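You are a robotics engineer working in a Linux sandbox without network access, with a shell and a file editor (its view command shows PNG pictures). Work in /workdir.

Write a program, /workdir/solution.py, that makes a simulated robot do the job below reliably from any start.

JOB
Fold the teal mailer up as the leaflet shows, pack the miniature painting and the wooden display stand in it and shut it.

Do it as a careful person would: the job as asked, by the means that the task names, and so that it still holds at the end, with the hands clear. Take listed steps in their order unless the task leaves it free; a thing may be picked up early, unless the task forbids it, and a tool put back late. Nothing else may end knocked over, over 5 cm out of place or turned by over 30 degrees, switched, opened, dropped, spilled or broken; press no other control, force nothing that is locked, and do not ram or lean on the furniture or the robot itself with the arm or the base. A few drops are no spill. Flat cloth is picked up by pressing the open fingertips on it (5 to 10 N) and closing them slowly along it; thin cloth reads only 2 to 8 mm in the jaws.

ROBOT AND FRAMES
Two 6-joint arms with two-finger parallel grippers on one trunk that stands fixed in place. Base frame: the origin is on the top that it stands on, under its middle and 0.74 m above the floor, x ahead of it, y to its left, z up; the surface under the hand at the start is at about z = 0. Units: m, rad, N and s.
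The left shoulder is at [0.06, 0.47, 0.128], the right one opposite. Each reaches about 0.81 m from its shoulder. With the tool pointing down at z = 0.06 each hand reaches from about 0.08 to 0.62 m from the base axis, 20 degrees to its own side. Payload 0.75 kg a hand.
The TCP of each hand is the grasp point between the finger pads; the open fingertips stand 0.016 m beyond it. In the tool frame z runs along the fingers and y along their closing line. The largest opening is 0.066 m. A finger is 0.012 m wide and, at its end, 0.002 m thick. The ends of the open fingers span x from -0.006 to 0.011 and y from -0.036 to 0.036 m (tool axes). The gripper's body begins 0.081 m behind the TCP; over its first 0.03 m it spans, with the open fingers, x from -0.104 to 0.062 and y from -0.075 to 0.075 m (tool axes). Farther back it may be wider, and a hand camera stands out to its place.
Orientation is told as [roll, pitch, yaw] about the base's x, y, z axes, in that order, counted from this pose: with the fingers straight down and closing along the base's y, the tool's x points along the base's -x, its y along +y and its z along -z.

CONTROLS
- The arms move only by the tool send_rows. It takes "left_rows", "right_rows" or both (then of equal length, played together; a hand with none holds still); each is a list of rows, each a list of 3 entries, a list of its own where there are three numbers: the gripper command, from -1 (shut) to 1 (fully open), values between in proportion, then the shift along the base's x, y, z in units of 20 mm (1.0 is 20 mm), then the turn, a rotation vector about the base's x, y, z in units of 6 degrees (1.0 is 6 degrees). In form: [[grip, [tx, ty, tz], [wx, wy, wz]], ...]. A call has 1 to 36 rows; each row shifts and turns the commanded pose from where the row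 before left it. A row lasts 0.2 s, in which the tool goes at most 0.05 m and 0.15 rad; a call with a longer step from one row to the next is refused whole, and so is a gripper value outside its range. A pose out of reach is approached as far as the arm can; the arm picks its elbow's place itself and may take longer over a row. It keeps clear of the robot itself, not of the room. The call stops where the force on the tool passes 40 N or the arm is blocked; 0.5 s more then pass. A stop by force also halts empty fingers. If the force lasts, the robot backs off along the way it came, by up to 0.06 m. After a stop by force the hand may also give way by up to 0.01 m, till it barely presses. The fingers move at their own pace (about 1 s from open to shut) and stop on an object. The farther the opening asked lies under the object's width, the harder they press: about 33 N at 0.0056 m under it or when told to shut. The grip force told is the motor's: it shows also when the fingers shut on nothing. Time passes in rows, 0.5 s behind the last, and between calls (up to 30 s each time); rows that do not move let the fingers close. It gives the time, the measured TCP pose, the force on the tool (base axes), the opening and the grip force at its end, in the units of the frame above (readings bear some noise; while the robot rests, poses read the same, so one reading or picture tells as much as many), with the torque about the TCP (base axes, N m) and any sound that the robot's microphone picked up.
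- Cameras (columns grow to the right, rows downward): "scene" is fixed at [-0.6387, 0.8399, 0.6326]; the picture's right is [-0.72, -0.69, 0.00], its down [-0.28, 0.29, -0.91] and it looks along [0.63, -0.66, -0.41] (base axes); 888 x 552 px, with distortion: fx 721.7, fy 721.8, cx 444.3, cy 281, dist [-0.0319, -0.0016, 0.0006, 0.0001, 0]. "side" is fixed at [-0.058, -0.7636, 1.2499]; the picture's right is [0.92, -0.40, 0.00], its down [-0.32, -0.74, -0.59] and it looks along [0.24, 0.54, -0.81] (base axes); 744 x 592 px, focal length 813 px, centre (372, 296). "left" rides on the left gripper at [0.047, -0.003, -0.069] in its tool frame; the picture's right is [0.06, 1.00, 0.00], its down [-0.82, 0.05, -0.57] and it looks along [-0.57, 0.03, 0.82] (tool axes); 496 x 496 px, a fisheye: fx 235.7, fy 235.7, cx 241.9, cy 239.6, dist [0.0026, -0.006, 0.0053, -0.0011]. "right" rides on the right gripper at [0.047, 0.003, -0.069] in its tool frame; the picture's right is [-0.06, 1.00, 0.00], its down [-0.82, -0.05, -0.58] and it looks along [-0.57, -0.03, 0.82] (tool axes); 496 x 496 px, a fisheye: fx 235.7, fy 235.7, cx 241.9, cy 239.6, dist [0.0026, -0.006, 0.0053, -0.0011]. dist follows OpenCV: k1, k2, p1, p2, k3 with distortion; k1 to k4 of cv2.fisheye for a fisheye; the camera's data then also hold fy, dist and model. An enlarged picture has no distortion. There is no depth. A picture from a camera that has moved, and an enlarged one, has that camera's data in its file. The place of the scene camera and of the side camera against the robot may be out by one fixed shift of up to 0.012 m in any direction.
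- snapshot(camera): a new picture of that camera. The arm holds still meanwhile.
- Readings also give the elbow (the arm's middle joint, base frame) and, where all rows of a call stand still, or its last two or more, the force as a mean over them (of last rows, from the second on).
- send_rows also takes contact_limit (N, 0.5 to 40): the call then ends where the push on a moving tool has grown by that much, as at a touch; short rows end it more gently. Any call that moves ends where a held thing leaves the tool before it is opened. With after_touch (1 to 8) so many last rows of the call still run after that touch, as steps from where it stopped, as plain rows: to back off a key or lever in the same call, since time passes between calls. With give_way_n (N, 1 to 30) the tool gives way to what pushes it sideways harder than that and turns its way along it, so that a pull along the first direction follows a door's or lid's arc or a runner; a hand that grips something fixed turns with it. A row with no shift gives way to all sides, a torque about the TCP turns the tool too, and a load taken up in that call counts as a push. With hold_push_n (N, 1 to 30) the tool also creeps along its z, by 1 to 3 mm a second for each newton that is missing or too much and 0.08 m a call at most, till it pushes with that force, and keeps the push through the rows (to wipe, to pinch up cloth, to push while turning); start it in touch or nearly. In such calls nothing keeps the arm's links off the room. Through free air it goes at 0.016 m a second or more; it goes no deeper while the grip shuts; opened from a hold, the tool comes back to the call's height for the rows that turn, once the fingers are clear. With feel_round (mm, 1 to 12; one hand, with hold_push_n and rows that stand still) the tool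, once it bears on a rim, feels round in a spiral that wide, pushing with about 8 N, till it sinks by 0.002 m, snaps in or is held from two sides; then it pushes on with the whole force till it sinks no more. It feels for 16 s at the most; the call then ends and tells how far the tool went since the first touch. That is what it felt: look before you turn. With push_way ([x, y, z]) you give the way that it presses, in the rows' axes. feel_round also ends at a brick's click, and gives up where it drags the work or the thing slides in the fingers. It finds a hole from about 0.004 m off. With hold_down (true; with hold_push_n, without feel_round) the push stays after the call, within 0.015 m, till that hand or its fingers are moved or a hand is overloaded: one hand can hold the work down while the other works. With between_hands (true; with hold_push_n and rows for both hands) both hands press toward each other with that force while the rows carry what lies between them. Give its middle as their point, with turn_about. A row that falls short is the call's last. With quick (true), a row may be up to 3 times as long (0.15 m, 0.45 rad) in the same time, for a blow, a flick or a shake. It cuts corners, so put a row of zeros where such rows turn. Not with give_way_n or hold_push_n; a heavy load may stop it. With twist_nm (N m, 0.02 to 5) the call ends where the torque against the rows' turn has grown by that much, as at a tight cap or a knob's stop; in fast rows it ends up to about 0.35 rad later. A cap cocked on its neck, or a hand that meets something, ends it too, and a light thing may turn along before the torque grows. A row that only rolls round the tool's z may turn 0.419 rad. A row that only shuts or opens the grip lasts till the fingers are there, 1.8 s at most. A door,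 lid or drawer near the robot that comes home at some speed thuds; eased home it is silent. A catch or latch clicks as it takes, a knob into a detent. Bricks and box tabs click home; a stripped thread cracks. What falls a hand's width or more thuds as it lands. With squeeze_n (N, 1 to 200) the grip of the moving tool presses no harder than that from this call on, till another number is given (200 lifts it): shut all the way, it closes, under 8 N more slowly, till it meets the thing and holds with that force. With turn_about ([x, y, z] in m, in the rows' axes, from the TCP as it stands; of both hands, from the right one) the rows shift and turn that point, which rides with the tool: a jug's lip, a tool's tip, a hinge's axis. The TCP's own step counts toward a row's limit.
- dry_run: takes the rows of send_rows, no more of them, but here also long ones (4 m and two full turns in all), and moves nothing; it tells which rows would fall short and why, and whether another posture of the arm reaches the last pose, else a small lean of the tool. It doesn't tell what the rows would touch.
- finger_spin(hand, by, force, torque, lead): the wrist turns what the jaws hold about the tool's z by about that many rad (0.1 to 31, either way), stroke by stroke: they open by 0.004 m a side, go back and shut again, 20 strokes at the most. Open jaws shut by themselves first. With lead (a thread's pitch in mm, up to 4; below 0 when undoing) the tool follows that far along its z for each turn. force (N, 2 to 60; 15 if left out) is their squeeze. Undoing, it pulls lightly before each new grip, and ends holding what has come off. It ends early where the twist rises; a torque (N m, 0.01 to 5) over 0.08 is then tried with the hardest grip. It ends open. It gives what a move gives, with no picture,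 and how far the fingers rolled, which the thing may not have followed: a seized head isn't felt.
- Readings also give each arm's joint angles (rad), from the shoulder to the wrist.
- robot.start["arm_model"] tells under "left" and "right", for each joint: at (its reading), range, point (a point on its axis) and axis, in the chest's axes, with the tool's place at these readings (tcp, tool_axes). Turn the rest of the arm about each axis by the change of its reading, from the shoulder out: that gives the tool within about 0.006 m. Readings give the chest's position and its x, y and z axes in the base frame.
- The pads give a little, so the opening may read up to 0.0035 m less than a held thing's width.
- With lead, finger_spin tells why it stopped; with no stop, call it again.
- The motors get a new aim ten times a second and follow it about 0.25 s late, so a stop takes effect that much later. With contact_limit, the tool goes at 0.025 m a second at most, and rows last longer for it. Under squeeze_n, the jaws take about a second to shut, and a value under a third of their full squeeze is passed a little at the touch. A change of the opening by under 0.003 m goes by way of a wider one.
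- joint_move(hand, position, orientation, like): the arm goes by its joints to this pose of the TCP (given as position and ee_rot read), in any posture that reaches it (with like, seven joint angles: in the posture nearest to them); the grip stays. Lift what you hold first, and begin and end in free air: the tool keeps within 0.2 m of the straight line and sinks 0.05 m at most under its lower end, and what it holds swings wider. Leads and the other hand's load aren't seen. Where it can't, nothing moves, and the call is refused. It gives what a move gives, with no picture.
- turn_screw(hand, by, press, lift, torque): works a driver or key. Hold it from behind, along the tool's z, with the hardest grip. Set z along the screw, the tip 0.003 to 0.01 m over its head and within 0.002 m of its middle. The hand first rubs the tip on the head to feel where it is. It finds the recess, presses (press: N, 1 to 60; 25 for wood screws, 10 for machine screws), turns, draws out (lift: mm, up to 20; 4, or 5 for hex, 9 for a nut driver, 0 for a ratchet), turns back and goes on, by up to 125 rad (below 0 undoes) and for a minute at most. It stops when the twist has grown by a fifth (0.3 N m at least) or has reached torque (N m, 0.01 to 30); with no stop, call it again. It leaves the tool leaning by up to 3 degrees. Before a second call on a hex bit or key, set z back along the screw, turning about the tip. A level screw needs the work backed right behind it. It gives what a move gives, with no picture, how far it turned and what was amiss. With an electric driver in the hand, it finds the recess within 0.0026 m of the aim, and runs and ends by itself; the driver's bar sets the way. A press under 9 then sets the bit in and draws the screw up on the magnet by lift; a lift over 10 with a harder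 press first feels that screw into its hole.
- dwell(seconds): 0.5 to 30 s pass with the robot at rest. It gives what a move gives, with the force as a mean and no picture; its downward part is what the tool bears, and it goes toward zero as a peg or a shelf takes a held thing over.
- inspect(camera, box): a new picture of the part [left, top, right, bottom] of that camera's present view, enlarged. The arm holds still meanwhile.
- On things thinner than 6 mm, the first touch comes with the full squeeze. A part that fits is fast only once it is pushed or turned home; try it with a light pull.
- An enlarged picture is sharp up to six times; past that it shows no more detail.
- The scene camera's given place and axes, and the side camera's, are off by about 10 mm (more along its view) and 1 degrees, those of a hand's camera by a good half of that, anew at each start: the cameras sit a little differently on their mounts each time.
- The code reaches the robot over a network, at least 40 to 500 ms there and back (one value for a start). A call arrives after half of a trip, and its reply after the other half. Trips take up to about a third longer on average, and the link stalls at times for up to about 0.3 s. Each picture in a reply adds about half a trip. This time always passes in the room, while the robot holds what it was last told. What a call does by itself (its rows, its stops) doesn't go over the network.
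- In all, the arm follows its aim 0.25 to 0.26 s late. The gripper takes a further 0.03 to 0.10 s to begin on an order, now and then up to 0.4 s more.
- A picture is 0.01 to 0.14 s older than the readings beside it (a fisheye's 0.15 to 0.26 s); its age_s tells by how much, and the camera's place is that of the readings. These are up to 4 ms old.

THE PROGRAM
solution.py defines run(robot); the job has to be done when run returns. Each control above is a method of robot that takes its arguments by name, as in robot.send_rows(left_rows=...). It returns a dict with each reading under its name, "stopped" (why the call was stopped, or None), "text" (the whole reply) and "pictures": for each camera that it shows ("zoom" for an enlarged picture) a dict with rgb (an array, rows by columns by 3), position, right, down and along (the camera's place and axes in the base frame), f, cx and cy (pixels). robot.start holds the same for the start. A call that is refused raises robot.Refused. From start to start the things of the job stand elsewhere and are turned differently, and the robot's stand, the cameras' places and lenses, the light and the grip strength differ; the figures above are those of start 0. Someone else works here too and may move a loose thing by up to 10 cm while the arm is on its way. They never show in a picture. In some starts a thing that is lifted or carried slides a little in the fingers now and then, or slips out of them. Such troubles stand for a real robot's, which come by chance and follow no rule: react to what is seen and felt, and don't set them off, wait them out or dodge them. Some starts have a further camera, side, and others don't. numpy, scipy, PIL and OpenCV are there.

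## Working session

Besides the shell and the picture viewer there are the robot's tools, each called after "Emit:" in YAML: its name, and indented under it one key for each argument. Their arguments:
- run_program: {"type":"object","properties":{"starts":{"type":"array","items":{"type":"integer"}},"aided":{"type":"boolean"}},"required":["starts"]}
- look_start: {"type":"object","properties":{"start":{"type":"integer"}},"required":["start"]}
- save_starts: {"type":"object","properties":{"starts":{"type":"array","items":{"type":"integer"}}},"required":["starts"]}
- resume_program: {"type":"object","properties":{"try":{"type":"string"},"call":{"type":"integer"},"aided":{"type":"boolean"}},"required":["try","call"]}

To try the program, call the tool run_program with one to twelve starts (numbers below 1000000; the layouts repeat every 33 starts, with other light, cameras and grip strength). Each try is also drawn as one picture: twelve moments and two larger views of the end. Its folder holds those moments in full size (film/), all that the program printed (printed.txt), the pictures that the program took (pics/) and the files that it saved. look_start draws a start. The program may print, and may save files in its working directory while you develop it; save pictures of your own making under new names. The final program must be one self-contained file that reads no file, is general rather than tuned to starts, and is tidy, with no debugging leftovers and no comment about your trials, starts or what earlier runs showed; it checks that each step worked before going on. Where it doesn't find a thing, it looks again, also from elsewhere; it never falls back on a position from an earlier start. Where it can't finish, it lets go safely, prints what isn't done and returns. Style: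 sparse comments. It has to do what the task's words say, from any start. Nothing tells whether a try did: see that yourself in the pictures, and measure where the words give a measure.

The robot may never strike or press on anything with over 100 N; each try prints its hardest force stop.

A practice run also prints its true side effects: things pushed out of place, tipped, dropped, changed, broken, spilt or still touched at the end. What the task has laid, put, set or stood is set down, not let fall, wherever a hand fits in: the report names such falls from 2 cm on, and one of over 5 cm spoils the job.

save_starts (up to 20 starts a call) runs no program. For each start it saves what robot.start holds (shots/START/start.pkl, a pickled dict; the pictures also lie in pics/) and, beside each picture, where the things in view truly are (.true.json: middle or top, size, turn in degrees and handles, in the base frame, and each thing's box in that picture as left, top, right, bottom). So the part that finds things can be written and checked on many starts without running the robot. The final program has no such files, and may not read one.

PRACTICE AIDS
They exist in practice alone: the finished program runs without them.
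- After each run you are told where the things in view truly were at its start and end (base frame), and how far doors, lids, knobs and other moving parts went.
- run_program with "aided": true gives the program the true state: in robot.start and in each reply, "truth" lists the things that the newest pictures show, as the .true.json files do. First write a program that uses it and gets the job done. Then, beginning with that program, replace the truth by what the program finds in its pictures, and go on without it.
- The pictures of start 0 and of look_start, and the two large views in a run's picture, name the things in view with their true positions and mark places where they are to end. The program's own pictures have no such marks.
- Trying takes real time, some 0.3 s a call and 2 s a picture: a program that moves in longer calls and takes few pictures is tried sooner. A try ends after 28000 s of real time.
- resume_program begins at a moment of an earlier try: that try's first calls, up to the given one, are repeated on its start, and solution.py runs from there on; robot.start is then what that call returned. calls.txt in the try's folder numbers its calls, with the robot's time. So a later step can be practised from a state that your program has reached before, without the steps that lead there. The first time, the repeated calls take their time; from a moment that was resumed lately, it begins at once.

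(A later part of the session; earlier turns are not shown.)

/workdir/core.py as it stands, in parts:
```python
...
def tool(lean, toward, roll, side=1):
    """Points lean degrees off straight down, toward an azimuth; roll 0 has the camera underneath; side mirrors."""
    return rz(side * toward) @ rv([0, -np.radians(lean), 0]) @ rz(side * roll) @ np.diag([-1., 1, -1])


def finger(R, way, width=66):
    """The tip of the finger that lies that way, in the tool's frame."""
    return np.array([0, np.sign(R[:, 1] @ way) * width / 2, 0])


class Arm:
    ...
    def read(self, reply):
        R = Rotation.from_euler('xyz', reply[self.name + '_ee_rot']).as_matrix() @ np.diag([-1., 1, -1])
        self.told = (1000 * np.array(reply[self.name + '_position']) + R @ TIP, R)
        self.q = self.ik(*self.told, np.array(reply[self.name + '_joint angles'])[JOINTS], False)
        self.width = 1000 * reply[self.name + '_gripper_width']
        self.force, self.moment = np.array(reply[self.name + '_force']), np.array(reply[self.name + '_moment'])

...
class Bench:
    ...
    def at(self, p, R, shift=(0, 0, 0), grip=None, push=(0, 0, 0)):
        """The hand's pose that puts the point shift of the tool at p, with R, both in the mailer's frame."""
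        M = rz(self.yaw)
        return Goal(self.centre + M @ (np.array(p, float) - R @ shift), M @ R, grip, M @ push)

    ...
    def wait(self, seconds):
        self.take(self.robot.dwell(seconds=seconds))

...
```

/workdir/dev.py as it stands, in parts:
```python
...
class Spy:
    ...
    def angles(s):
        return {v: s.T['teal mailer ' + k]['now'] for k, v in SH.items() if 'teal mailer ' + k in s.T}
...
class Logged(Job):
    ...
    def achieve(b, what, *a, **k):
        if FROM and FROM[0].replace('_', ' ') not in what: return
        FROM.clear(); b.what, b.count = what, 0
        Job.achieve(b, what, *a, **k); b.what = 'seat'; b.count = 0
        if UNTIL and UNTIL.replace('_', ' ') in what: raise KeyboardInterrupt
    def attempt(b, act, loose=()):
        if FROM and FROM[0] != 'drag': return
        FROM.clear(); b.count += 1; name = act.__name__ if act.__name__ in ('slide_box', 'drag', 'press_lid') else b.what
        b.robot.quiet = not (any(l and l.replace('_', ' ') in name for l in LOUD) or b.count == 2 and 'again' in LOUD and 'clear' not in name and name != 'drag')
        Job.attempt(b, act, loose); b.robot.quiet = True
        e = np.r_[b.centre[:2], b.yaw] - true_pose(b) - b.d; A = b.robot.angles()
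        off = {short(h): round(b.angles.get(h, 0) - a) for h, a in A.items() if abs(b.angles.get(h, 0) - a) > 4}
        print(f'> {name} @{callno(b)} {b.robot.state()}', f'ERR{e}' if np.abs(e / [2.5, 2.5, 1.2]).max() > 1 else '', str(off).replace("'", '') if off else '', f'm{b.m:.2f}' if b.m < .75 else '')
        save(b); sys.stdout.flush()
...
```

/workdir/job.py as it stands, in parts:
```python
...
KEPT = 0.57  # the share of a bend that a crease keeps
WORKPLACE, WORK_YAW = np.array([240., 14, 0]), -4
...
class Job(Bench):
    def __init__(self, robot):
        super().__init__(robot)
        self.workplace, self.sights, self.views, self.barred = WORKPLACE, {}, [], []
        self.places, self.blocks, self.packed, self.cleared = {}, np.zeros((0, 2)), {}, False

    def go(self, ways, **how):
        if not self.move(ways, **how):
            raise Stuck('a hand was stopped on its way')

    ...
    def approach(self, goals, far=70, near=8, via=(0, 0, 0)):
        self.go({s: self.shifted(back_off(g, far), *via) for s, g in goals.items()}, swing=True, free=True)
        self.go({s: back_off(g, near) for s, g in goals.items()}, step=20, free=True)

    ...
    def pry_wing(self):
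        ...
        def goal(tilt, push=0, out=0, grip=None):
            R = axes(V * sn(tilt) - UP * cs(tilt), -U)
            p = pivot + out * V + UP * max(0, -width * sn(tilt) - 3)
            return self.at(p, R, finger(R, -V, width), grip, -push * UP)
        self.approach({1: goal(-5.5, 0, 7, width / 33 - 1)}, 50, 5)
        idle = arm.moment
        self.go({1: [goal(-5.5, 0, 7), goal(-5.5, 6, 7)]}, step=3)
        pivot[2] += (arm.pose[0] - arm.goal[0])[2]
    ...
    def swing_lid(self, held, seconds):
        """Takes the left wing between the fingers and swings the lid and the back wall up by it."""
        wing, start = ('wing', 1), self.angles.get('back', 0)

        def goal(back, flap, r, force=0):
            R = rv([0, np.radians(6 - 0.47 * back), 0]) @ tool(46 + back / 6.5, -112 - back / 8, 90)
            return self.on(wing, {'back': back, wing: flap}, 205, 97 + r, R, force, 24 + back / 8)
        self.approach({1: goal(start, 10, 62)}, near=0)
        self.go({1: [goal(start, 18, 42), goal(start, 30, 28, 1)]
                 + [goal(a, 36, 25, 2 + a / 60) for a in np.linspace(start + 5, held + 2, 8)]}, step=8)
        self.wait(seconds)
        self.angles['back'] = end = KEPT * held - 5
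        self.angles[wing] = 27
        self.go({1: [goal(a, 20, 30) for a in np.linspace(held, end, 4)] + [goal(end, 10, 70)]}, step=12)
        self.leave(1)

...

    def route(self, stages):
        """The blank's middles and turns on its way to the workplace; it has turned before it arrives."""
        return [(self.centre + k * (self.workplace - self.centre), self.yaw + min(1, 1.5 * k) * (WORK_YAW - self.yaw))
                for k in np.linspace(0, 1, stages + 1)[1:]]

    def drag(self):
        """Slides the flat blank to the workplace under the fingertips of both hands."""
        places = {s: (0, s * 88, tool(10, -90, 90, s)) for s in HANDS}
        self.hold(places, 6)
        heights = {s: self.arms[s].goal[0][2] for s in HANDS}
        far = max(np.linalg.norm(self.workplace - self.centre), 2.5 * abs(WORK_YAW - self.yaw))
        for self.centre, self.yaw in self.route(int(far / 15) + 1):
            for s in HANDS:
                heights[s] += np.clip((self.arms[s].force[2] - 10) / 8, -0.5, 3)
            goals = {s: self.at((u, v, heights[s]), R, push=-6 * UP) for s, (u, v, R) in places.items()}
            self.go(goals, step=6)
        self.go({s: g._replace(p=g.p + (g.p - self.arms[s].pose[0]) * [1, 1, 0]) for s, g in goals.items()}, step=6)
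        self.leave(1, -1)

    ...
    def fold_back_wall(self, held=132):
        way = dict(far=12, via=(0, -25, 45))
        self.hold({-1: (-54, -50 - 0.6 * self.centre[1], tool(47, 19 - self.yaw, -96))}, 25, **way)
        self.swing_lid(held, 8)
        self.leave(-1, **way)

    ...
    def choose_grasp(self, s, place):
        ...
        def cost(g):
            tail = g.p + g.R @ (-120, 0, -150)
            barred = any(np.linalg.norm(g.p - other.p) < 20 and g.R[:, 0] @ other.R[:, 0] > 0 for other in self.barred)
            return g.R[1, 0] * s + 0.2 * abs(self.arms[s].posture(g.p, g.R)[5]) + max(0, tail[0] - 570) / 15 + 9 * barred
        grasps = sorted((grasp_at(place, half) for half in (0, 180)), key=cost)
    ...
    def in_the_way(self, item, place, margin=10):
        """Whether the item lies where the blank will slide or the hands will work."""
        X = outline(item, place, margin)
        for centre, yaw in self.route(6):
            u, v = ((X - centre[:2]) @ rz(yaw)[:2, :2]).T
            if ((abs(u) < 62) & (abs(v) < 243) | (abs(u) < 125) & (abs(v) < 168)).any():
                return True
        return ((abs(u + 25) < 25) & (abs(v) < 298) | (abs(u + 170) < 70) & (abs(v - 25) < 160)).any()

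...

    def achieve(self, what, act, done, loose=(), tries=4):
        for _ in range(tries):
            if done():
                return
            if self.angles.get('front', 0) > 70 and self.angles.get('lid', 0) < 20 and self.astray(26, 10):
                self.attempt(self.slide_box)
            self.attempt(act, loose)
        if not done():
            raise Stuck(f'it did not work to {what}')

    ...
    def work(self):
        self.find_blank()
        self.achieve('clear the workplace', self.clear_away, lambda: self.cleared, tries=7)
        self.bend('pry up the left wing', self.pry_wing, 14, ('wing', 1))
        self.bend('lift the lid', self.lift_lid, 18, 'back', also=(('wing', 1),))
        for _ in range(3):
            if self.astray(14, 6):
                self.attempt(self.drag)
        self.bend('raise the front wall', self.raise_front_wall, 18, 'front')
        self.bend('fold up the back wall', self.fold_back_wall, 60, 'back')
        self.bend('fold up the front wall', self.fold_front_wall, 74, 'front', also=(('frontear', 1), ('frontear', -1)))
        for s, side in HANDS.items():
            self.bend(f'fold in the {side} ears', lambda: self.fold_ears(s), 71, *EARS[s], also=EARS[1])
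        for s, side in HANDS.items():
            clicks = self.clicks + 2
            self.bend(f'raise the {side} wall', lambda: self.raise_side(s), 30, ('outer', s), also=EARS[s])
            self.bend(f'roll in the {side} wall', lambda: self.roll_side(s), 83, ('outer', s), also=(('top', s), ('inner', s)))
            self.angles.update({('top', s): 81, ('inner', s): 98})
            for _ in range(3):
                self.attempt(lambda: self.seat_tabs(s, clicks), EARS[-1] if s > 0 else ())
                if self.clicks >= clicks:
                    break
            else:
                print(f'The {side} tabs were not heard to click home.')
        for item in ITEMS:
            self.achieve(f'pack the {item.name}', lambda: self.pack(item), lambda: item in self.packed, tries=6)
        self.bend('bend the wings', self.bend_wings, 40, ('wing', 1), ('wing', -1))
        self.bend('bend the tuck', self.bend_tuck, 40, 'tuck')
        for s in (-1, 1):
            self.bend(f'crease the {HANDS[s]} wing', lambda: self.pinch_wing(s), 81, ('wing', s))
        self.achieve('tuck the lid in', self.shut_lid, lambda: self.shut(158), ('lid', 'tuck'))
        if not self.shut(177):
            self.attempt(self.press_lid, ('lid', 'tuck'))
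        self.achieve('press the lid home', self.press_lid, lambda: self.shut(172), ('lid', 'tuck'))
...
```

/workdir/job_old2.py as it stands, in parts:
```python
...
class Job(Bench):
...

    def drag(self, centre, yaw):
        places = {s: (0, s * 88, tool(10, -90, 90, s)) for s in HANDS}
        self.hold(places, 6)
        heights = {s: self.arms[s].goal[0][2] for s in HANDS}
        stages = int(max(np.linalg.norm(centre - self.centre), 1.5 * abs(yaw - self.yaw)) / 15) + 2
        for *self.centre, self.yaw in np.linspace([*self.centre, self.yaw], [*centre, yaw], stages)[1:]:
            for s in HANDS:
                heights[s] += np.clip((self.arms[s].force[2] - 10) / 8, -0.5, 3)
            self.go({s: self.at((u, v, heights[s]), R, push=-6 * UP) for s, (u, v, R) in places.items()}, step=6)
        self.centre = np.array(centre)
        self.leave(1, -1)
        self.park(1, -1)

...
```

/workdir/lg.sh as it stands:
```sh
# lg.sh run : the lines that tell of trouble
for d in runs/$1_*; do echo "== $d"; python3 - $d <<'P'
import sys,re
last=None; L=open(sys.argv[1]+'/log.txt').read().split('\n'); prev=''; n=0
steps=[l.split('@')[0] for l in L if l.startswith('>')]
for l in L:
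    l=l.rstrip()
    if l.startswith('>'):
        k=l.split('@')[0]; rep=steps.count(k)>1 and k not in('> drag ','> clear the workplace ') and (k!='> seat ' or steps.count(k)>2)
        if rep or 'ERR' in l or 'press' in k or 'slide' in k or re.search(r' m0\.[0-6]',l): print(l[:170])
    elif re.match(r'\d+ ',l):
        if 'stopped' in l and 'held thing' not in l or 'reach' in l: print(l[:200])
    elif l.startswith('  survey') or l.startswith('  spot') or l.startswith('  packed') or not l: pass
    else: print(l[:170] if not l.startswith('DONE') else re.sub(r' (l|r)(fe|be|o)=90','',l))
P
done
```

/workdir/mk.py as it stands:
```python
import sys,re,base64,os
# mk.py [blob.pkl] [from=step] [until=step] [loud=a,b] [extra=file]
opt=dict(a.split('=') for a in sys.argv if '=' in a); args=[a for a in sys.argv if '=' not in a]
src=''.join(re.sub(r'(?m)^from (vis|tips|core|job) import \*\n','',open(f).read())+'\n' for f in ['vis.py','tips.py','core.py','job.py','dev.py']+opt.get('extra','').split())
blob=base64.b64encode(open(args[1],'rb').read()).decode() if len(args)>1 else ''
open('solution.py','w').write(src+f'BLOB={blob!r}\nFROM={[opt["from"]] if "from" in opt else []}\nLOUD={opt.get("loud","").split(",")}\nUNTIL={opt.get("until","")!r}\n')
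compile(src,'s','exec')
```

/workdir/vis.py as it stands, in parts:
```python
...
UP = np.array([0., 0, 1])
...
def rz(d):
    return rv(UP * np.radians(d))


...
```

```bash
cd /workdir; bash lg.sh 083 | cut -c1-200 | head -120; cat d23.py d24.py; cat d12.py
```

```text
== runs/083_start165
cal 24 [192.  80.   2.] [ 2.8 -1.3 -0.6] sights [1.3 0.2] [0.9 0.3]
> press_lid @461 li=85  {Lid: -5, lt: -14, li: 13, rt: -11, ri: 11}
DONE 1013.0 F=87 B=91 Lid=91 T=89 lt=95 li=85 lw=89 rt=92 ri=87 rw=89 M=243,45,2,-1,t0
== runs/083_start173
cal 25 [174.  28.  30.] [-2.8  1.2  0.1] sights [1.2 0.2] [0.5 0.2]
> slide_box @453 Lid=0 M=243,16,2,-3,t0  {lt: -12, li: 12, rt: -12, ri: 11}
DONE 1138.1 F=87 B=89 Lid=93 T=87 lt=95 li=85 lw=89 rt=92 ri=87 rw=89 M=244,19,2,-3,t0
== runs/083_start188
cal 24 [217.  42.   6.] [ 0.8  0.9 -0.1] sights [1.5 0.2] [3.1 0.4]
  drawn display stand [  66. -239.   -8.]
DONE 1103.3 F=86 B=91 Lid=91 T=89 lt=94 li=85 lw=89 rt=93 ri=86 rw=89 M=242,35,2,-8,t0
== runs/083_start189
cal 24 [180.  83.   0.] [-6.5  0.3  0.3] sights [1.4 0.2] [0.6 0.3]
  aside painting [348. 338. -42.] [240.  44.   0.]
DONE 1169.8 F=87 B=90 Lid=92 T=88 lt=94 li=85 lw=89 rt=91 ri=88 rw=89 M=246,51,2,-3,t0
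== runs/083_start190
cal 24 [205. -34.  -2.] [-4.3 -0.6  0.6] sights [3.  0.3] [2.1 0.6]
the left hand does not reach [409.  78.  20.]
> pry up the left wing @52 M=202,-37,2,-2,t0
the left hand does not reach [406.  70.  25.]
> pry up the left wing @69
> pry up the left wing @88 lw=15 M=202,-41,2,-3,t0
the left hand does not reach [408.  66.  17.]
> pry up the left wing @105 lw=14 M=202,-42,2,-3,t0
    Job.achieve(b, what, *a, **k); b.what = 'seat'; b.count = 0
    ~~~~~~~~~~~^^^^^^^^^^^^^^^^^^
  File "solution.py", line 1347, in achieve
    raise Stuck(f'it did not work to {what}')
<run_path>.Stuck: it did not work to pry up the left wing
lw=14 M=202,-42,2,-3,t0
== runs/083_start191
cal 25 [173.  31.  20.] [-4.   3.4  0.5] sights [1.9 0.7] [1.7 0.4]
DONE 1201.6 F=88 B=91 Lid=91 T=89 lt=92 li=87 lw=90 rt=94 ri=86 rw=89 M=246,49,2,-4,t0
== runs/083_start192
cal 25 [177.  -9.  26.] [ 1.   1.8 -0. ] sights [1.1 0.3] [0.9 0.2]
  aside painting [313. 337. 144.] [240.  14.   0.]
a hand was stopped on its way
> pack the display stand @398   {lt: -13, li: 13, rt: -10, ri: 10}
> pack the display stand @429   {lt: -13, li: 13, rt: -10, ri: 10}
> press_lid @524   {Lid: -6, lt: -13, li: 13, rt: -11, ri: 11}
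DONE 1277.8 F=88 B=91 Lid=91 T=89 lt=95 li=85 lw=89 rt=92 ri=87 rw=89 M=241,22,2,-3,t0
== runs/083_start193
cal 24 [207.  72. -12.] [-8.5  2.6 -0.2] sights [1.7 0.3] [1.9 0.5]
103 R[-61 -83 17] e[-1 -3 6] F[1 -4 1] w0.0   right hand out of reach, approached as far as the arm can: row 3 (row 3: the arm would meet the robot's body; short by 0.008 m and 0.0 rad)
a hand was stopped on its way
104 R[-60 -83 17] e[1 1 0] F[1 -4 1] w23.0   right hand out of reach, approached as far as the arm can: row 1 (row 1: the arm would meet the robot's body; short by 0.006 m and 0.017 rad)
> fold up the back wall @110
112 R[-59 -82 15] e[0 -1 4] F[1 -4 2] w0.0   right hand out of reach, approached as far as the arm can: row 3 (row 3: the arm would meet the robot's body; short by 0.003 m and 0.0 rad)
a hand was stopped on its way
113 R[-59 -81 15] e[0 1 0] F[0 -4 1] w23.2   right hand out of reach, approached as far as the arm can: row 1 (row 1: the arm would meet the robot's body; short by 0.006 m and 0.017 rad)
114 R[-59 -81 15] e[65 35 -68] F[0 -3 0] w23.2   right hand out of reach, approached as far as the arm can: row 1 (row 1: the arm would meet the robot's body; short by 0.025 m and 0.017 rad)
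> fold up the back wall @119 F=22
122 R[-59 -83 12] e[-5 -5 7] F[1 -4 2] w0.0   right hand out of reach, approached as far as the arm can: row 1 (row 1: the arm would meet the robot's body; short by 0.005 m and 0.0 rad)
a hand was stopped on its way
123 R[-58 -80 12] e[0 2 1] F[1 -3 3] w22.9 F=21  right hand out of reach, approached as far as the arm can: row 1 (row 1: the arm would meet the robot's body; short by 0.006 m and 0.017 rad)
124 R[-58 -80 12] e[65 37 -67] F[-1 -2 1] w23.0   right hand out of reach, approached as far as the arm can: row 1 (row 1: the arm would meet the robot's body; short by 0.027 m and 0.017 rad)
> fold up the back wall @129
131 R[-59 -83 16] e[1 -2 6] F[0 -3 1] w0.1   right hand out of reach, approached as far as the arm can: row 3 (row 3: the arm would meet the robot's body; short by 0.006 m and 0.0 rad)
a hand was stopped on its way
132 R[-58 -81 16] e[0 1 -1] F[1 -3 2] w23.2   right hand out of reach, approached as far as the arm can: row 1 (row 1: the arm would meet the robot's body; short by 0.006 m and 0.017 rad)
133 R[-58 -81 16] e[65 36 -68] F[1 -4 2] w23.2   right hand out of reach, approached as far as the arm can: row 1 (row 1: the arm would meet the robot's body; short by 0.027 m and 0.017 rad)
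> fold up the back wall @138
    Job.achieve(b, what, *a, **k); b.what = 'seat'; b.count = 0
    ~~~~~~~~~~~^^^^^^^^^^^^^^^^^^
  File "solution.py", line 1347, in achieve
    raise Stuck(f'it did not work to {what}')
<run_path>.Stuck: it did not work to fold up the back wall
F=21 B=30 Lid=-1 T=1 lw=27 M=245,44,2,-8,t0
== runs/083_start194
cal 24 [205. -72.  10.] [-0.2 -5.6 -1.2] sights [0.5 0.4] [1.9 0.6]
  aside painting [299. 349. -40.] [240.  14.   0.]
the left hand does not reach [390.  65.  25.]
> pry up the left wing @79 M=205,-74,2,10,t0
the left hand does not reach [389.  67.  17.]
> pry up the left wing @96
the left hand does not reach [389.  66.  16.]
> pry up the left wing @113 M=205,-78,2,10,t0
the left hand does not reach [389.  64.  16.]
> pry up the left wing @130 M=206,-79,2,10,t0
    Job.achieve(b, what, *a, **k); b.what = 'seat'; b.count = 0
    ~~~~~~~~~~~^^^^^^^^^^^^^^^^^^
  File "solution.py", line 1347, in achieve
    raise Stuck(f'it did not work to {what}')
<run_path>.Stuck: it did not work to pry up the left wing
lw=1 M=206,-79,2,10,t0
== runs/083_start195
cal 24 [175.  12.  11.] [ 2.1 -4.1  0. ] sights [2.  0.5] [3.4 0.3]
  aside painting [367. 287. -37.] [240.  14.   0.]
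> fold up the back wall @147 B=32 lfe=-1 lw=39 M=247,11,2,-3,t0
> fold up the back wall @164   {lw: -6}
> fold up the back wall @181 B=35 lw=49 M=247,12,2,-3,t0
> fold up the back wall @198 B=34 lw=50
    Job.achieve(b, what, *a, **k); b.what = 'seat'; b.count = 0
    ~~~~~~~~~~~^^^^^^^^^^^^^^^^^^
  File "solution.py", line 1347, in achieve
    raise Stuck(f'it did not work to {what}')
<run_path>.Stuck: it did not work to fold up the back wall
F=21 B=34 lfe=-1 lw=50 rw=-1 M=247,12,2,-3,t0
== runs/083_start196
cal 24 [217.  20.  17.] [ 2.3 -1.9 -0.2] sights [1.6 0.3] [0.5 0.4]
  aside painting [338. 311. 137.] [240.  14.   0.]
> raise the left wall @261 B=63 lfe=79 lbe=80 rfe=68 M=242,33,2,-1,t0
> raise the left wall @276
> raise the right wall @343 F=85 B=90 Lid=5 rfe=80 rbe=77 rw=-1 M=240,39,2,1,t0  {lt: -12, li: 12}
> raise the right wall @358   {lt: -12, li: 12, rfe: -5, rbe: -8}
> crease the right wing @506 T=53 lt=94 rw=57 M=246,52,2,7,t0  {lt: -12, li: 12, rt: -10, ri: 10}
> slide_box @516   {lt: -12, li: 12, rt: -10, ri: 10}
> crease the right wing @533 rw=89 M=244,43,2,0,t0  {lt: -12, li: 12, rt: -10, ri: 10}
DONE 1243.8 F=87 B=89 Lid=92 T=87 lt=95 li=85 lw=89 rt=93 ri=86 rw=89 M=246,46,2,0,t0
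== runs/083_start197
cal 24 [195.  59. -14.] [3.6 2.3 0.5] sights [2.9 0.4] [1.1 0.2]
  aside painting [ 277.  397. -179.] [240.  39.   0.]
the right hand does not reach [206. -44.  43.]
> fold in the right ears @230 F=80 B=62 Lid=0 lfe=67 rfe=-18 rbe=77 M=247,43,2,-8,t0
> fold in the right ears @256
> raise the left wall @284 F=81 B=58 lfe=79 lbe=80 lw=31 rfe=67 M=249,45,2,-6,t0  {rfe: 8}
> raise the left wall @299
> raise the right wall @365 F=85 B=91 Lid=0 lt=93 lw=26 rfe=81 rbe=78 M=249,56,2,-3,t0  {lt: -12, li: 12}
> raise the right wall @380   {lt: -12, li: 12, rfe: -5, rbe: -9}
from dry import *
poses = [(245, 46, -8), (244, 50, -5), (237, 39, -8), (254, -3, 5), (233, 7, -4), (228, 55, -10), (255, 55, 3), (228, 0, 4)]
for az, v0, k in [(19, 50, .6), (23, 54, .6), (27, 54, .6), (23, 60, .6), (27, 60, .6), (31, 60, .6)]:
    print('--', az, v0)
    W = {}
    for pose in poses:
        b = Dry(*pose); R = tool(47, az - b.yaw, -96)
        g = b.at((-54, -v0 - k * b.centre[1], 3 + 5.5 * abs(R[2, 0]) + 2.5 * abs(R[2, 1])), R)
        for gg in (g, b.shifted(back_off(g, 12), 0, -25, 45)):
          for back in (134, 120):
            for key, v in b.check({-1: (gg[:2], 0)}, {'back': back if gg is g else 33, 'front': 23, ('wing', 1): 36}).items():
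                if v < W.get(key, (99,))[0]: W[key] = (v, pose)
        if pose == poses[0]: print('   ', b.arms[-1].posture(*g[:2]), {k: round(v) for k, v in b.check({-1: (g[:2], 0)}, {}).items() if 'pole' in k})
    print('   ', *[f'{v:.0f} {k} {p} |'.replace("'", '') for k, (v, p) in sorted(W.items(), key=lambda x: x[1][0])[:6]])
from dry import *
b = Dry(205, -34, -2); a = b.arms[1]; print(a.limits)
for pose in [(205, -34, -2), (205, -72, 10), (147, -36, -5), (217, 42, 6), (207, 72, -12), (195, 59, -14), (158, 3, -3), (196, -67, 21), (217, 20, 17), (192, 80, 2), (196, 64, 33), (182, 95, 27), (150, -6, 14)]:
    b = Dry(*pose); a = b.arms[1]; out = []
    for tilt in (-5.5, 20, 43):
        R = axes(V * sn(tilt) - UP * cs(tilt), -U); g = b.at((205, 91, 3.5), R, finger(R, -V, 56))
        q = a.posture(*g[:2]) if tilt < 0 else a.ik(*g[:2], q, False); out.append(q[1:5].round(2))
    p = b.at((205, 91, 0), np.eye(3)).p
    np.set_printoptions(precision=2)
    print(pose, p[:2].round(), round(np.hypot(*(p - a.points[0])[:2])), *out, round(np.linalg.norm(a.fk(q)[0] - g.p)))
from dry import *
pose = tuple(map(float, sys.argv[1:4]))
b = Dry(*pose); b.robot = RB(); b.every = 3; b.checking = False; b.park(1, -1); b.checking = True; b.angles = {'back': 27, ('wing', 1): 25}
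for st in chain_(b): pass
for w, d in b.log.items():
    if w.split(':')[0] in sys.argv[4:] or len(sys.argv) == 4:
        x = sorted((round(v), k) for k, v in d.items() if v < 5)
        if x: print(w, ' | '.join(f'{v} {k}' for v, k in x[:3]).replace("'", ''))
```

```bash
cd /workdir; for s in 165 173 188 189 191 192 196 197; do echo "== $s"; grep -E '^> (fold in|raise the (left|right)|fold up the front)' runs/083_start$s/log.txt | cut -c1-130; done; grep -n -B3 -A12 'a hand was stopped' runs/083_start192/log.txt | cut -c1-220
```

```text
== 165
> fold up the front wall @138 F=88 B=70 lfe=-19 rfe=-19 M=238,44,2,-4,t0   
> fold in the left ears @167 F=79 B=64 lfe=74 lbe=78 M=235,40,2,-3,t0   
> fold in the right ears @196 F=77 B=63 Lid=0 lbe=77 rfe=76 rbe=79 M=234,41,2,-3,t0   
> raise the left wall @211 F=88 lfe=84 lbe=78 lo=44 lt=1 li=1 M=233,42,2,-3,t0   
> raise the right wall @264 B=87 rfe=83 rbe=89 ro=44 rt=1 ri=1 M=233,47,2,-3,t0  {lt: -12, li: 12, rfe: -5, rbe: -6} 
== 173
> fold up the front wall @154 F=89 lfe=-28 rfe=-28 M=254,-3,2,4,t0   
> fold in the left ears @183 F=79 B=67 Lid=0 lfe=76 lbe=75 lw=25 rfe=-26 M=253,-7,2,3,t0   
> fold in the right ears @212 F=80 B=66 rfe=79 rbe=77 M=254,-7,2,3,t0   
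> raise the left wall @227 F=88 lfe=85 lo=44 lt=1 li=1 M=253,-7,2,3,t0  {lfe: -5} 
> raise the right wall @280 B=86 rfe=83 rbe=89 ro=44 rt=1 ri=1 M=254,-6,2,3,t0  {lt: -12, li: 12, rbe: -7} 
== 188
> fold up the front wall @156 F=88 lfe=-19 rfe=-19 M=243,44,2,-2,t0   
> fold in the left ears @185 F=75 B=67 lfe=83 lbe=83 rfe=-18 M=248,37,2,-6,t0   
> fold in the right ears @213 F=77 B=64 Lid=0 rfe=76 rbe=78 M=246,39,2,-6,t0   
> raise the left wall @228 F=86 lo=45 lt=1 li=1 M=245,41,2,-6,t0   
> raise the right wall @281 B=87 rfe=83 rbe=89 ro=45 rt=1 ri=1 M=244,38,2,-6,t0  {lt: -7, li: 7, rfe: -5, rbe: -4} 
== 189
> fold up the front wall @165 F=89 lfe=-21 rfe=-21   
> fold in the left ears @194 F=79 B=63 lfe=79 lbe=78 M=247,45,2,-6,t0   
> fold in the right ears @222 F=77 Lid=0 rfe=80 rbe=80 M=248,47,2,-4,t0   
> raise the left wall @237 F=88 B=62 lfe=84 lo=45 lt=1 li=1 M=247,49,2,-4,t0   
> raise the right wall @290 F=87 B=87 rfe=84 rbe=89 ro=45 rt=1 ri=1 M=245,48,2,-5,t0  {lt: -13, li: 13, rfe: -5, rbe: -7} 
== 191
> fold up the front wall @151 F=87 lfe=-20 rfe=-20 M=248,47,2,-3,t0   
> fold in the left ears @179 F=79 B=63 lfe=76 lbe=78 M=249,42,2,-3,t0   
> fold in the right ears @208 F=80 B=62 Lid=0 rfe=78 rbe=81 M=247,43,2,-4,t0   
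> raise the left wall @223 F=87 lfe=84 lo=45 lt=1 li=1 M=246,46,2,-3,t0   
> raise the right wall @276 F=87 B=88 rfe=84 rbe=89 ro=44 rt=1 ri=1 M=245,46,2,-3,t0  {lt: -11, li: 11, rfe: -6} 
== 192
> fold up the front wall @179 F=89 B=71 lfe=-23 rfe=-23 M=242,11,2,0,t0   
> fold in the left ears @208 F=78 B=65 lfe=78 lbe=79 rfe=-22 M=240,8,2,-1,t0   
> fold in the right ears @237 F=75 Lid=0 rfe=79 rbe=80 M=240,11,2,-1,t0   
> raise the left wall @252 F=88 lfe=84 lo=44 lt=1 li=1 M=239,12,2,-2,t0   
> raise the right wall @305 F=87 B=88 rfe=84 rbe=89 ro=44 rt=1 ri=1 M=238,10,2,-2,t0  {lt: -13, li: 13, rbe: -6} 
== 196
> fold up the front wall @177 F=88 B=70 lfe=-18 rfe=-18 M=246,35,2,-1,t0   
> fold in the left ears @206 F=79 B=65 lfe=74 lbe=76 rw=0 M=244,29,2,-1,t0   
> fold in the right ears @234 F=78 B=66 lfe=68 rfe=76 rbe=77 M=242,34,2,-1,t0   
> raise the left wall @261 B=63 lfe=79 lbe=80 rfe=68 M=242,33,2,-1,t0   
> raise the left wall @276    
> raise the right wall @343 F=85 B=90 Lid=5 rfe=80 rbe=77 rw=-1 M=240,39,2,1,t0  {lt: -12, li: 12} 
> raise the right wall @358   {lt: -12, li: 12, rfe: -5, rbe: -8} 
== 197
> fold up the front wall @176 F=87 lfe=-25 rfe=-25 M=239,40,2,-8,t0   
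> fold in the left ears @205 F=79 B=63 lfe=78 lbe=76 M=242,38,2,-9,t0   
> fold in the right ears @230 F=80 B=62 Lid=0 lfe=67 rfe=-18 rbe=77 M=247,43,2,-8,t0   
> fold in the right ears @256    
> raise the left wall @284 F=81 B=58 lfe=79 lbe=80 lw=31 rfe=67 M=249,45,2,-6,t0  {rfe: 8} 
> raise the left wall @299    
> raise the right wall @365 F=85 B=91 Lid=0 lt=93 lw=26 rfe=81 rbe=78 M=249,56,2,-3,t0  {lt: -12, li: 12} 
> raise the right wall @380   {lt: -12, li: 12, rfe: -5, rbe: -9} 
27-> pack the painting @374 M=240,12,2,-2,t0  {lt: -13, li: 13, rt: -10, ri: 10} 
28-  survey display stand [  37. -248. -177.] [ 2. -1. -3.]
29-391 R[-16 -295 44] e[-16 5 -1] F[2 3 -2] w0.0  stopped in row 7 (right hand): the held thing left the tool; the commanded 
30:a hand was stopped on its way
31-> pack the display stand @398   {lt: -13, li: 13, rt: -10, ri: 10} 
32-399 L[119 351 250] e[0 0 0] F[-4 1 -3] w65.9 R[-41 -344 251] e[-1 1 1] F[-2 -2 -3] w65.8  
33-403 L[-82 239 290] e[0 0 0] F[1 -1 1] w65.9  
34-405 R[-106 -280 115] e[0 0 1] F[0 0 2] w65.8  
35-408 R[-107 -280 65] e[0 -1 1] F[0 0 3] w65.8  
36-411 R[-108 -279 27] e[-1 1 -1] F[0 1 1] w65.8  
37-412 R[-107 -280 4] e[0 -1 0] F[-1 0 2] w65.8  
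38-413 R[-107 -281 3] e[0 -1 -1] F[-2 1 5] w39.1  
39-414 R[-107 -281 31] e[0 0 0] F[1 1 -3] w39.1  
40-415 R[-1 -302 45] e[-1 -2 0] F[-2 -2 0] w39.1  
41-416 R[-1 -300 45] e[-1 0 0] F[-1 -3 -2] w39.1  
42-417 R[0 -35 94] e[0 0 -1] F[-1 -3 0] w39.1  
```

```bash
cd /workdir; cp job.py job_old5.py; python3 - <<'P'
s=open('job.py').read()
def rep(a,b,n=1):
    global s
    assert s.count(a)==n,(a,s.count(a))
    s=s.replace(a,b)
rep("""            return self.at(p, R, finger(R, -V, width), grip, -push * UP)
        self.approach({1: goal(-5.5, 0, 7""","""            return self.at(p, R, finger(R, -V, width), grip, -push * UP)
        if np.linalg.norm((self.centre + rz(self.yaw) @ pivot - arm.points[0])[:2]) > 512:
            return self.drag(self.centre + (-20, 30, 0), self.yaw + 5)
        self.approach({1: goal(-5.5, 0, 7""")
rep("""        wing, start = ('wing', 1), self.angles.get('back', 0)

        def goal(back, flap, r, force=0):
""","""        wing, start = ('wing', 1), self.angles.get('back', 0)
        bent = max(self.angles[wing], 21)

        def goal(back, flap, r, force=0, wider=0):
""")
rep("""R, force, 24 + back / 8)
        self.approach({1: goal(start, 10, 62)}, near=0)
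        self.go({1: [goal(start, 18, 42), goal(start, 30, 28, 1)]
                 + [goal(a, 36, 25, 2 + a / 60) for a in np.linspace(start + 5, held + 2, 8)]}, step=8)
        self.wait(seconds)
        self.angles['back'] = end = KEPT * held - 5
        self.angles[wing] = 27
        self.go({1: [goal(a, 20, 30) for a in np.linspace(held, end, 4)] + [goal(end, 10, 70)]}, step=12)
""","""R, force, 24 + back / 8 + wider)
        self.approach({1: goal(start, bent - 12, 62, 0, 10)}, near=0)
        self.go({1: [goal(start, bent - 6, 42, 0, 10), goal(start, max(30, bent + 3), 28, 1, 5)]
                 + [goal(a, max(36, bent + 6), 25, 2 + a / 60) for a in np.linspace(start + 5, held + 2, 8)]}, step=8)
        self.wait(seconds)
        self.angles['back'] = end = KEPT * held - 5
        self.angles[wing] = bent = max(27, bent)
        self.go({1: [goal(a, bent - 6, 30) for a in np.linspace(held, end, 4)] + [goal(end, bent - 16, 70)]}, step=12)
""")
rep('''    def route(self, stages):
        """The blank's middles and turns on its way to the workplace; it has turned before it arrives."""
        return [(self.centre + k * (self.workplace - self.centre), self.yaw + min(1, 1.5 * k) * (WORK_YAW - self.yaw))
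''','''    def route(self, centre, yaw, stages):
        """The blank's middles and turns on its way to a place; it has turned before it arrives."""
        return [(self.centre + k * (centre - self.centre), self.yaw + min(1, 1.5 * k) * (yaw - self.yaw))
''')
rep('''    def drag(self):
        """Slides the flat blank to the workplace under the fingertips of both hands."""''','''    def drag(self, centre, yaw):
        """Slides the flat blank under the fingertips of both hands."""''')
rep("""        far = max(np.linalg.norm(self.workplace - self.centre), 2.5 * abs(WORK_YAW - self.yaw))
        for self.centre, self.yaw in self.route(int(far / 15) + 1):""","""        far = max(np.linalg.norm(centre - self.centre), 2.5 * abs(yaw - self.yaw))
        for self.centre, self.yaw in self.route(centre, yaw, int(far / 15) + 1):""")
rep("self.route(6)","self.route(self.workplace, WORK_YAW, 6)")
rep("self.attempt(self.drag)","self.attempt(lambda: self.drag(self.workplace, WORK_YAW))")
rep("(-54, -50 - 0.6 * self.centre[1], tool(47, 19 - self.yaw, -96))","(-54, -60 - 0.6 * self.centre[1], tool(47, 23 + 4 * self.retries - self.yaw, -96))")
rep("tail[0] - 570","tail[0] - 550")
rep("""    def achieve(self, what, act, done, loose=(), tries=4):
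        for _ in range(tries):""","""    def achieve(self, what, act, done, loose=(), tries=6):
        for self.retries in range(tries):""")
rep("lambda: item in self.packed, tries=6)","lambda: item in self.packed)")
rep("self.fold_back_wall, 60, 'back')","self.fold_back_wall, 60, 'back', also=(('wing', 1),))")
rep("self.workplace, self.sights, self.views, self.barred = WORKPLACE, {}, [], []","self.workplace, self.sights, self.views, self.barred, self.retries = WORKPLACE, {}, [], [], 0")
open('job.py','w').write(s)
d=open('dev.py').read()
d=d.replace("name = act.__name__ if act.__name__ in ('slide_box', 'drag', 'press_lid') else b.what","name = act.__name__ if act.__name__ in ('slide_box', 'press_lid') else 'drag' if act.__name__ == '<lambda>' and 'drag' in act.__code__.co_names else b.what")
open('dev.py','w').write(d)
P
cat dry.py | head -90
```

```text
from sim import *
from job import *
import sys
class Dry(Job, Sim):
    log = {}; stage = ''; every = 2
    def look(s, *a, **k): pass
    def __init__(s, *a): Sim.__init__(s, *a); s.workplace = WORKPLACE
    def settle(s, *a, **k): return True
    def move(s, ways, step=35, swing=False, **k):
        plans = {h: s.arms[h].plan(w if isinstance(w, list) else [w], step, swing) for h, w in ways.items()}
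        n = max(map(len, plans.values())); s.rows = getattr(s, 'rows', 0) + n + 3
        f = sys._getframe(1)
        while f.f_code.co_name in ('go', 'park', 'approach', 'leave', 'hold', 'let_go', 'hold_front', 'press', 'steer'): f = f.f_back
        where = f'{f.f_code.co_name}:{f.f_lineno}'
        for i in range(n):
            for h, p in plans.items():
                a = s.arms[h]; a.aim, a.grip, a.push = p[min(i, len(p) - 1)]; a.q = a.aim; a.width = max(0, 33 * (a.grip + 1))
            if (n - 1 - i) % s.every == 0 and s.checking:
                for key, v in s.check({h: (a.goal, a.width) for h, a in s.arms.items()}, s.angles).items():
                    if not swing and key[2:5] in ('tip', 'fin') and 'table' not in key and 'other' not in key and 'THING' not in key and 'pole' not in key and 'leaf' not in key: continue
                    if v < s.log.get(where, {}).get(key, 12): s.log.setdefault(where, {})[key] = v
        return True
    def report(s):
        for w, d in s.log.items(): print(w, ' | '.join(f'{v:.0f} {k}' for k, v in sorted(d.items(), key=lambda x: x[1])[:4]).replace("'", ''))
        s.log.clear()

class RB:
    def dwell(s, **k): return {'text': ''}
def boxes(T):
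    out = {}
    for n, t in T.items():
        if n.startswith('teal') or n.startswith('goal') or 'size' not in t: continue
        a, b = np.array(t['size'][:2]) * 500
        out[n.split()[0]] = np.array([(x, y, z) for x in np.linspace(-a, a, 9) for y in np.linspace(-b, b, 7) for z in (2, 16)]) @ rz(t['yaw']).T + [*np.array(t['centre'][:2]) * 1000, 0]
    return out
def chain_(b):
    A = b.angles
    def steps():
        yield 'pry'; b.raise_front_wall()
        yield 'back'; b.fold_back_wall(); A['back'] = 70
        yield 'front'; b.fold_front_wall()
        for s in (1, -1): yield 'ears'; b.fold_ears(s)
        for s in (1, -1):
            yield 'raise'; b.raise_side(s)
            yield 'roll'; b.roll_side(s)
        yield 'wings'; b.bend_wings()
        yield 'tuck'; b.bend_tuck()
        yield 'pinch'; b.pinch_wing(-1); b.park(1, -1); b.pinch_wing(1)
        yield 'shut'; b.shut_lid(); b.park(1, -1); A.update(lid=45, tuck=70); b.shut_lid()
        yield 'press'; b.press_lid(); yield 'end'
    for st in steps(): b.park(1, -1); yield st
```

```bash
cd /workdir; python3 mk.py loud=again
```

```text
(no output)
```

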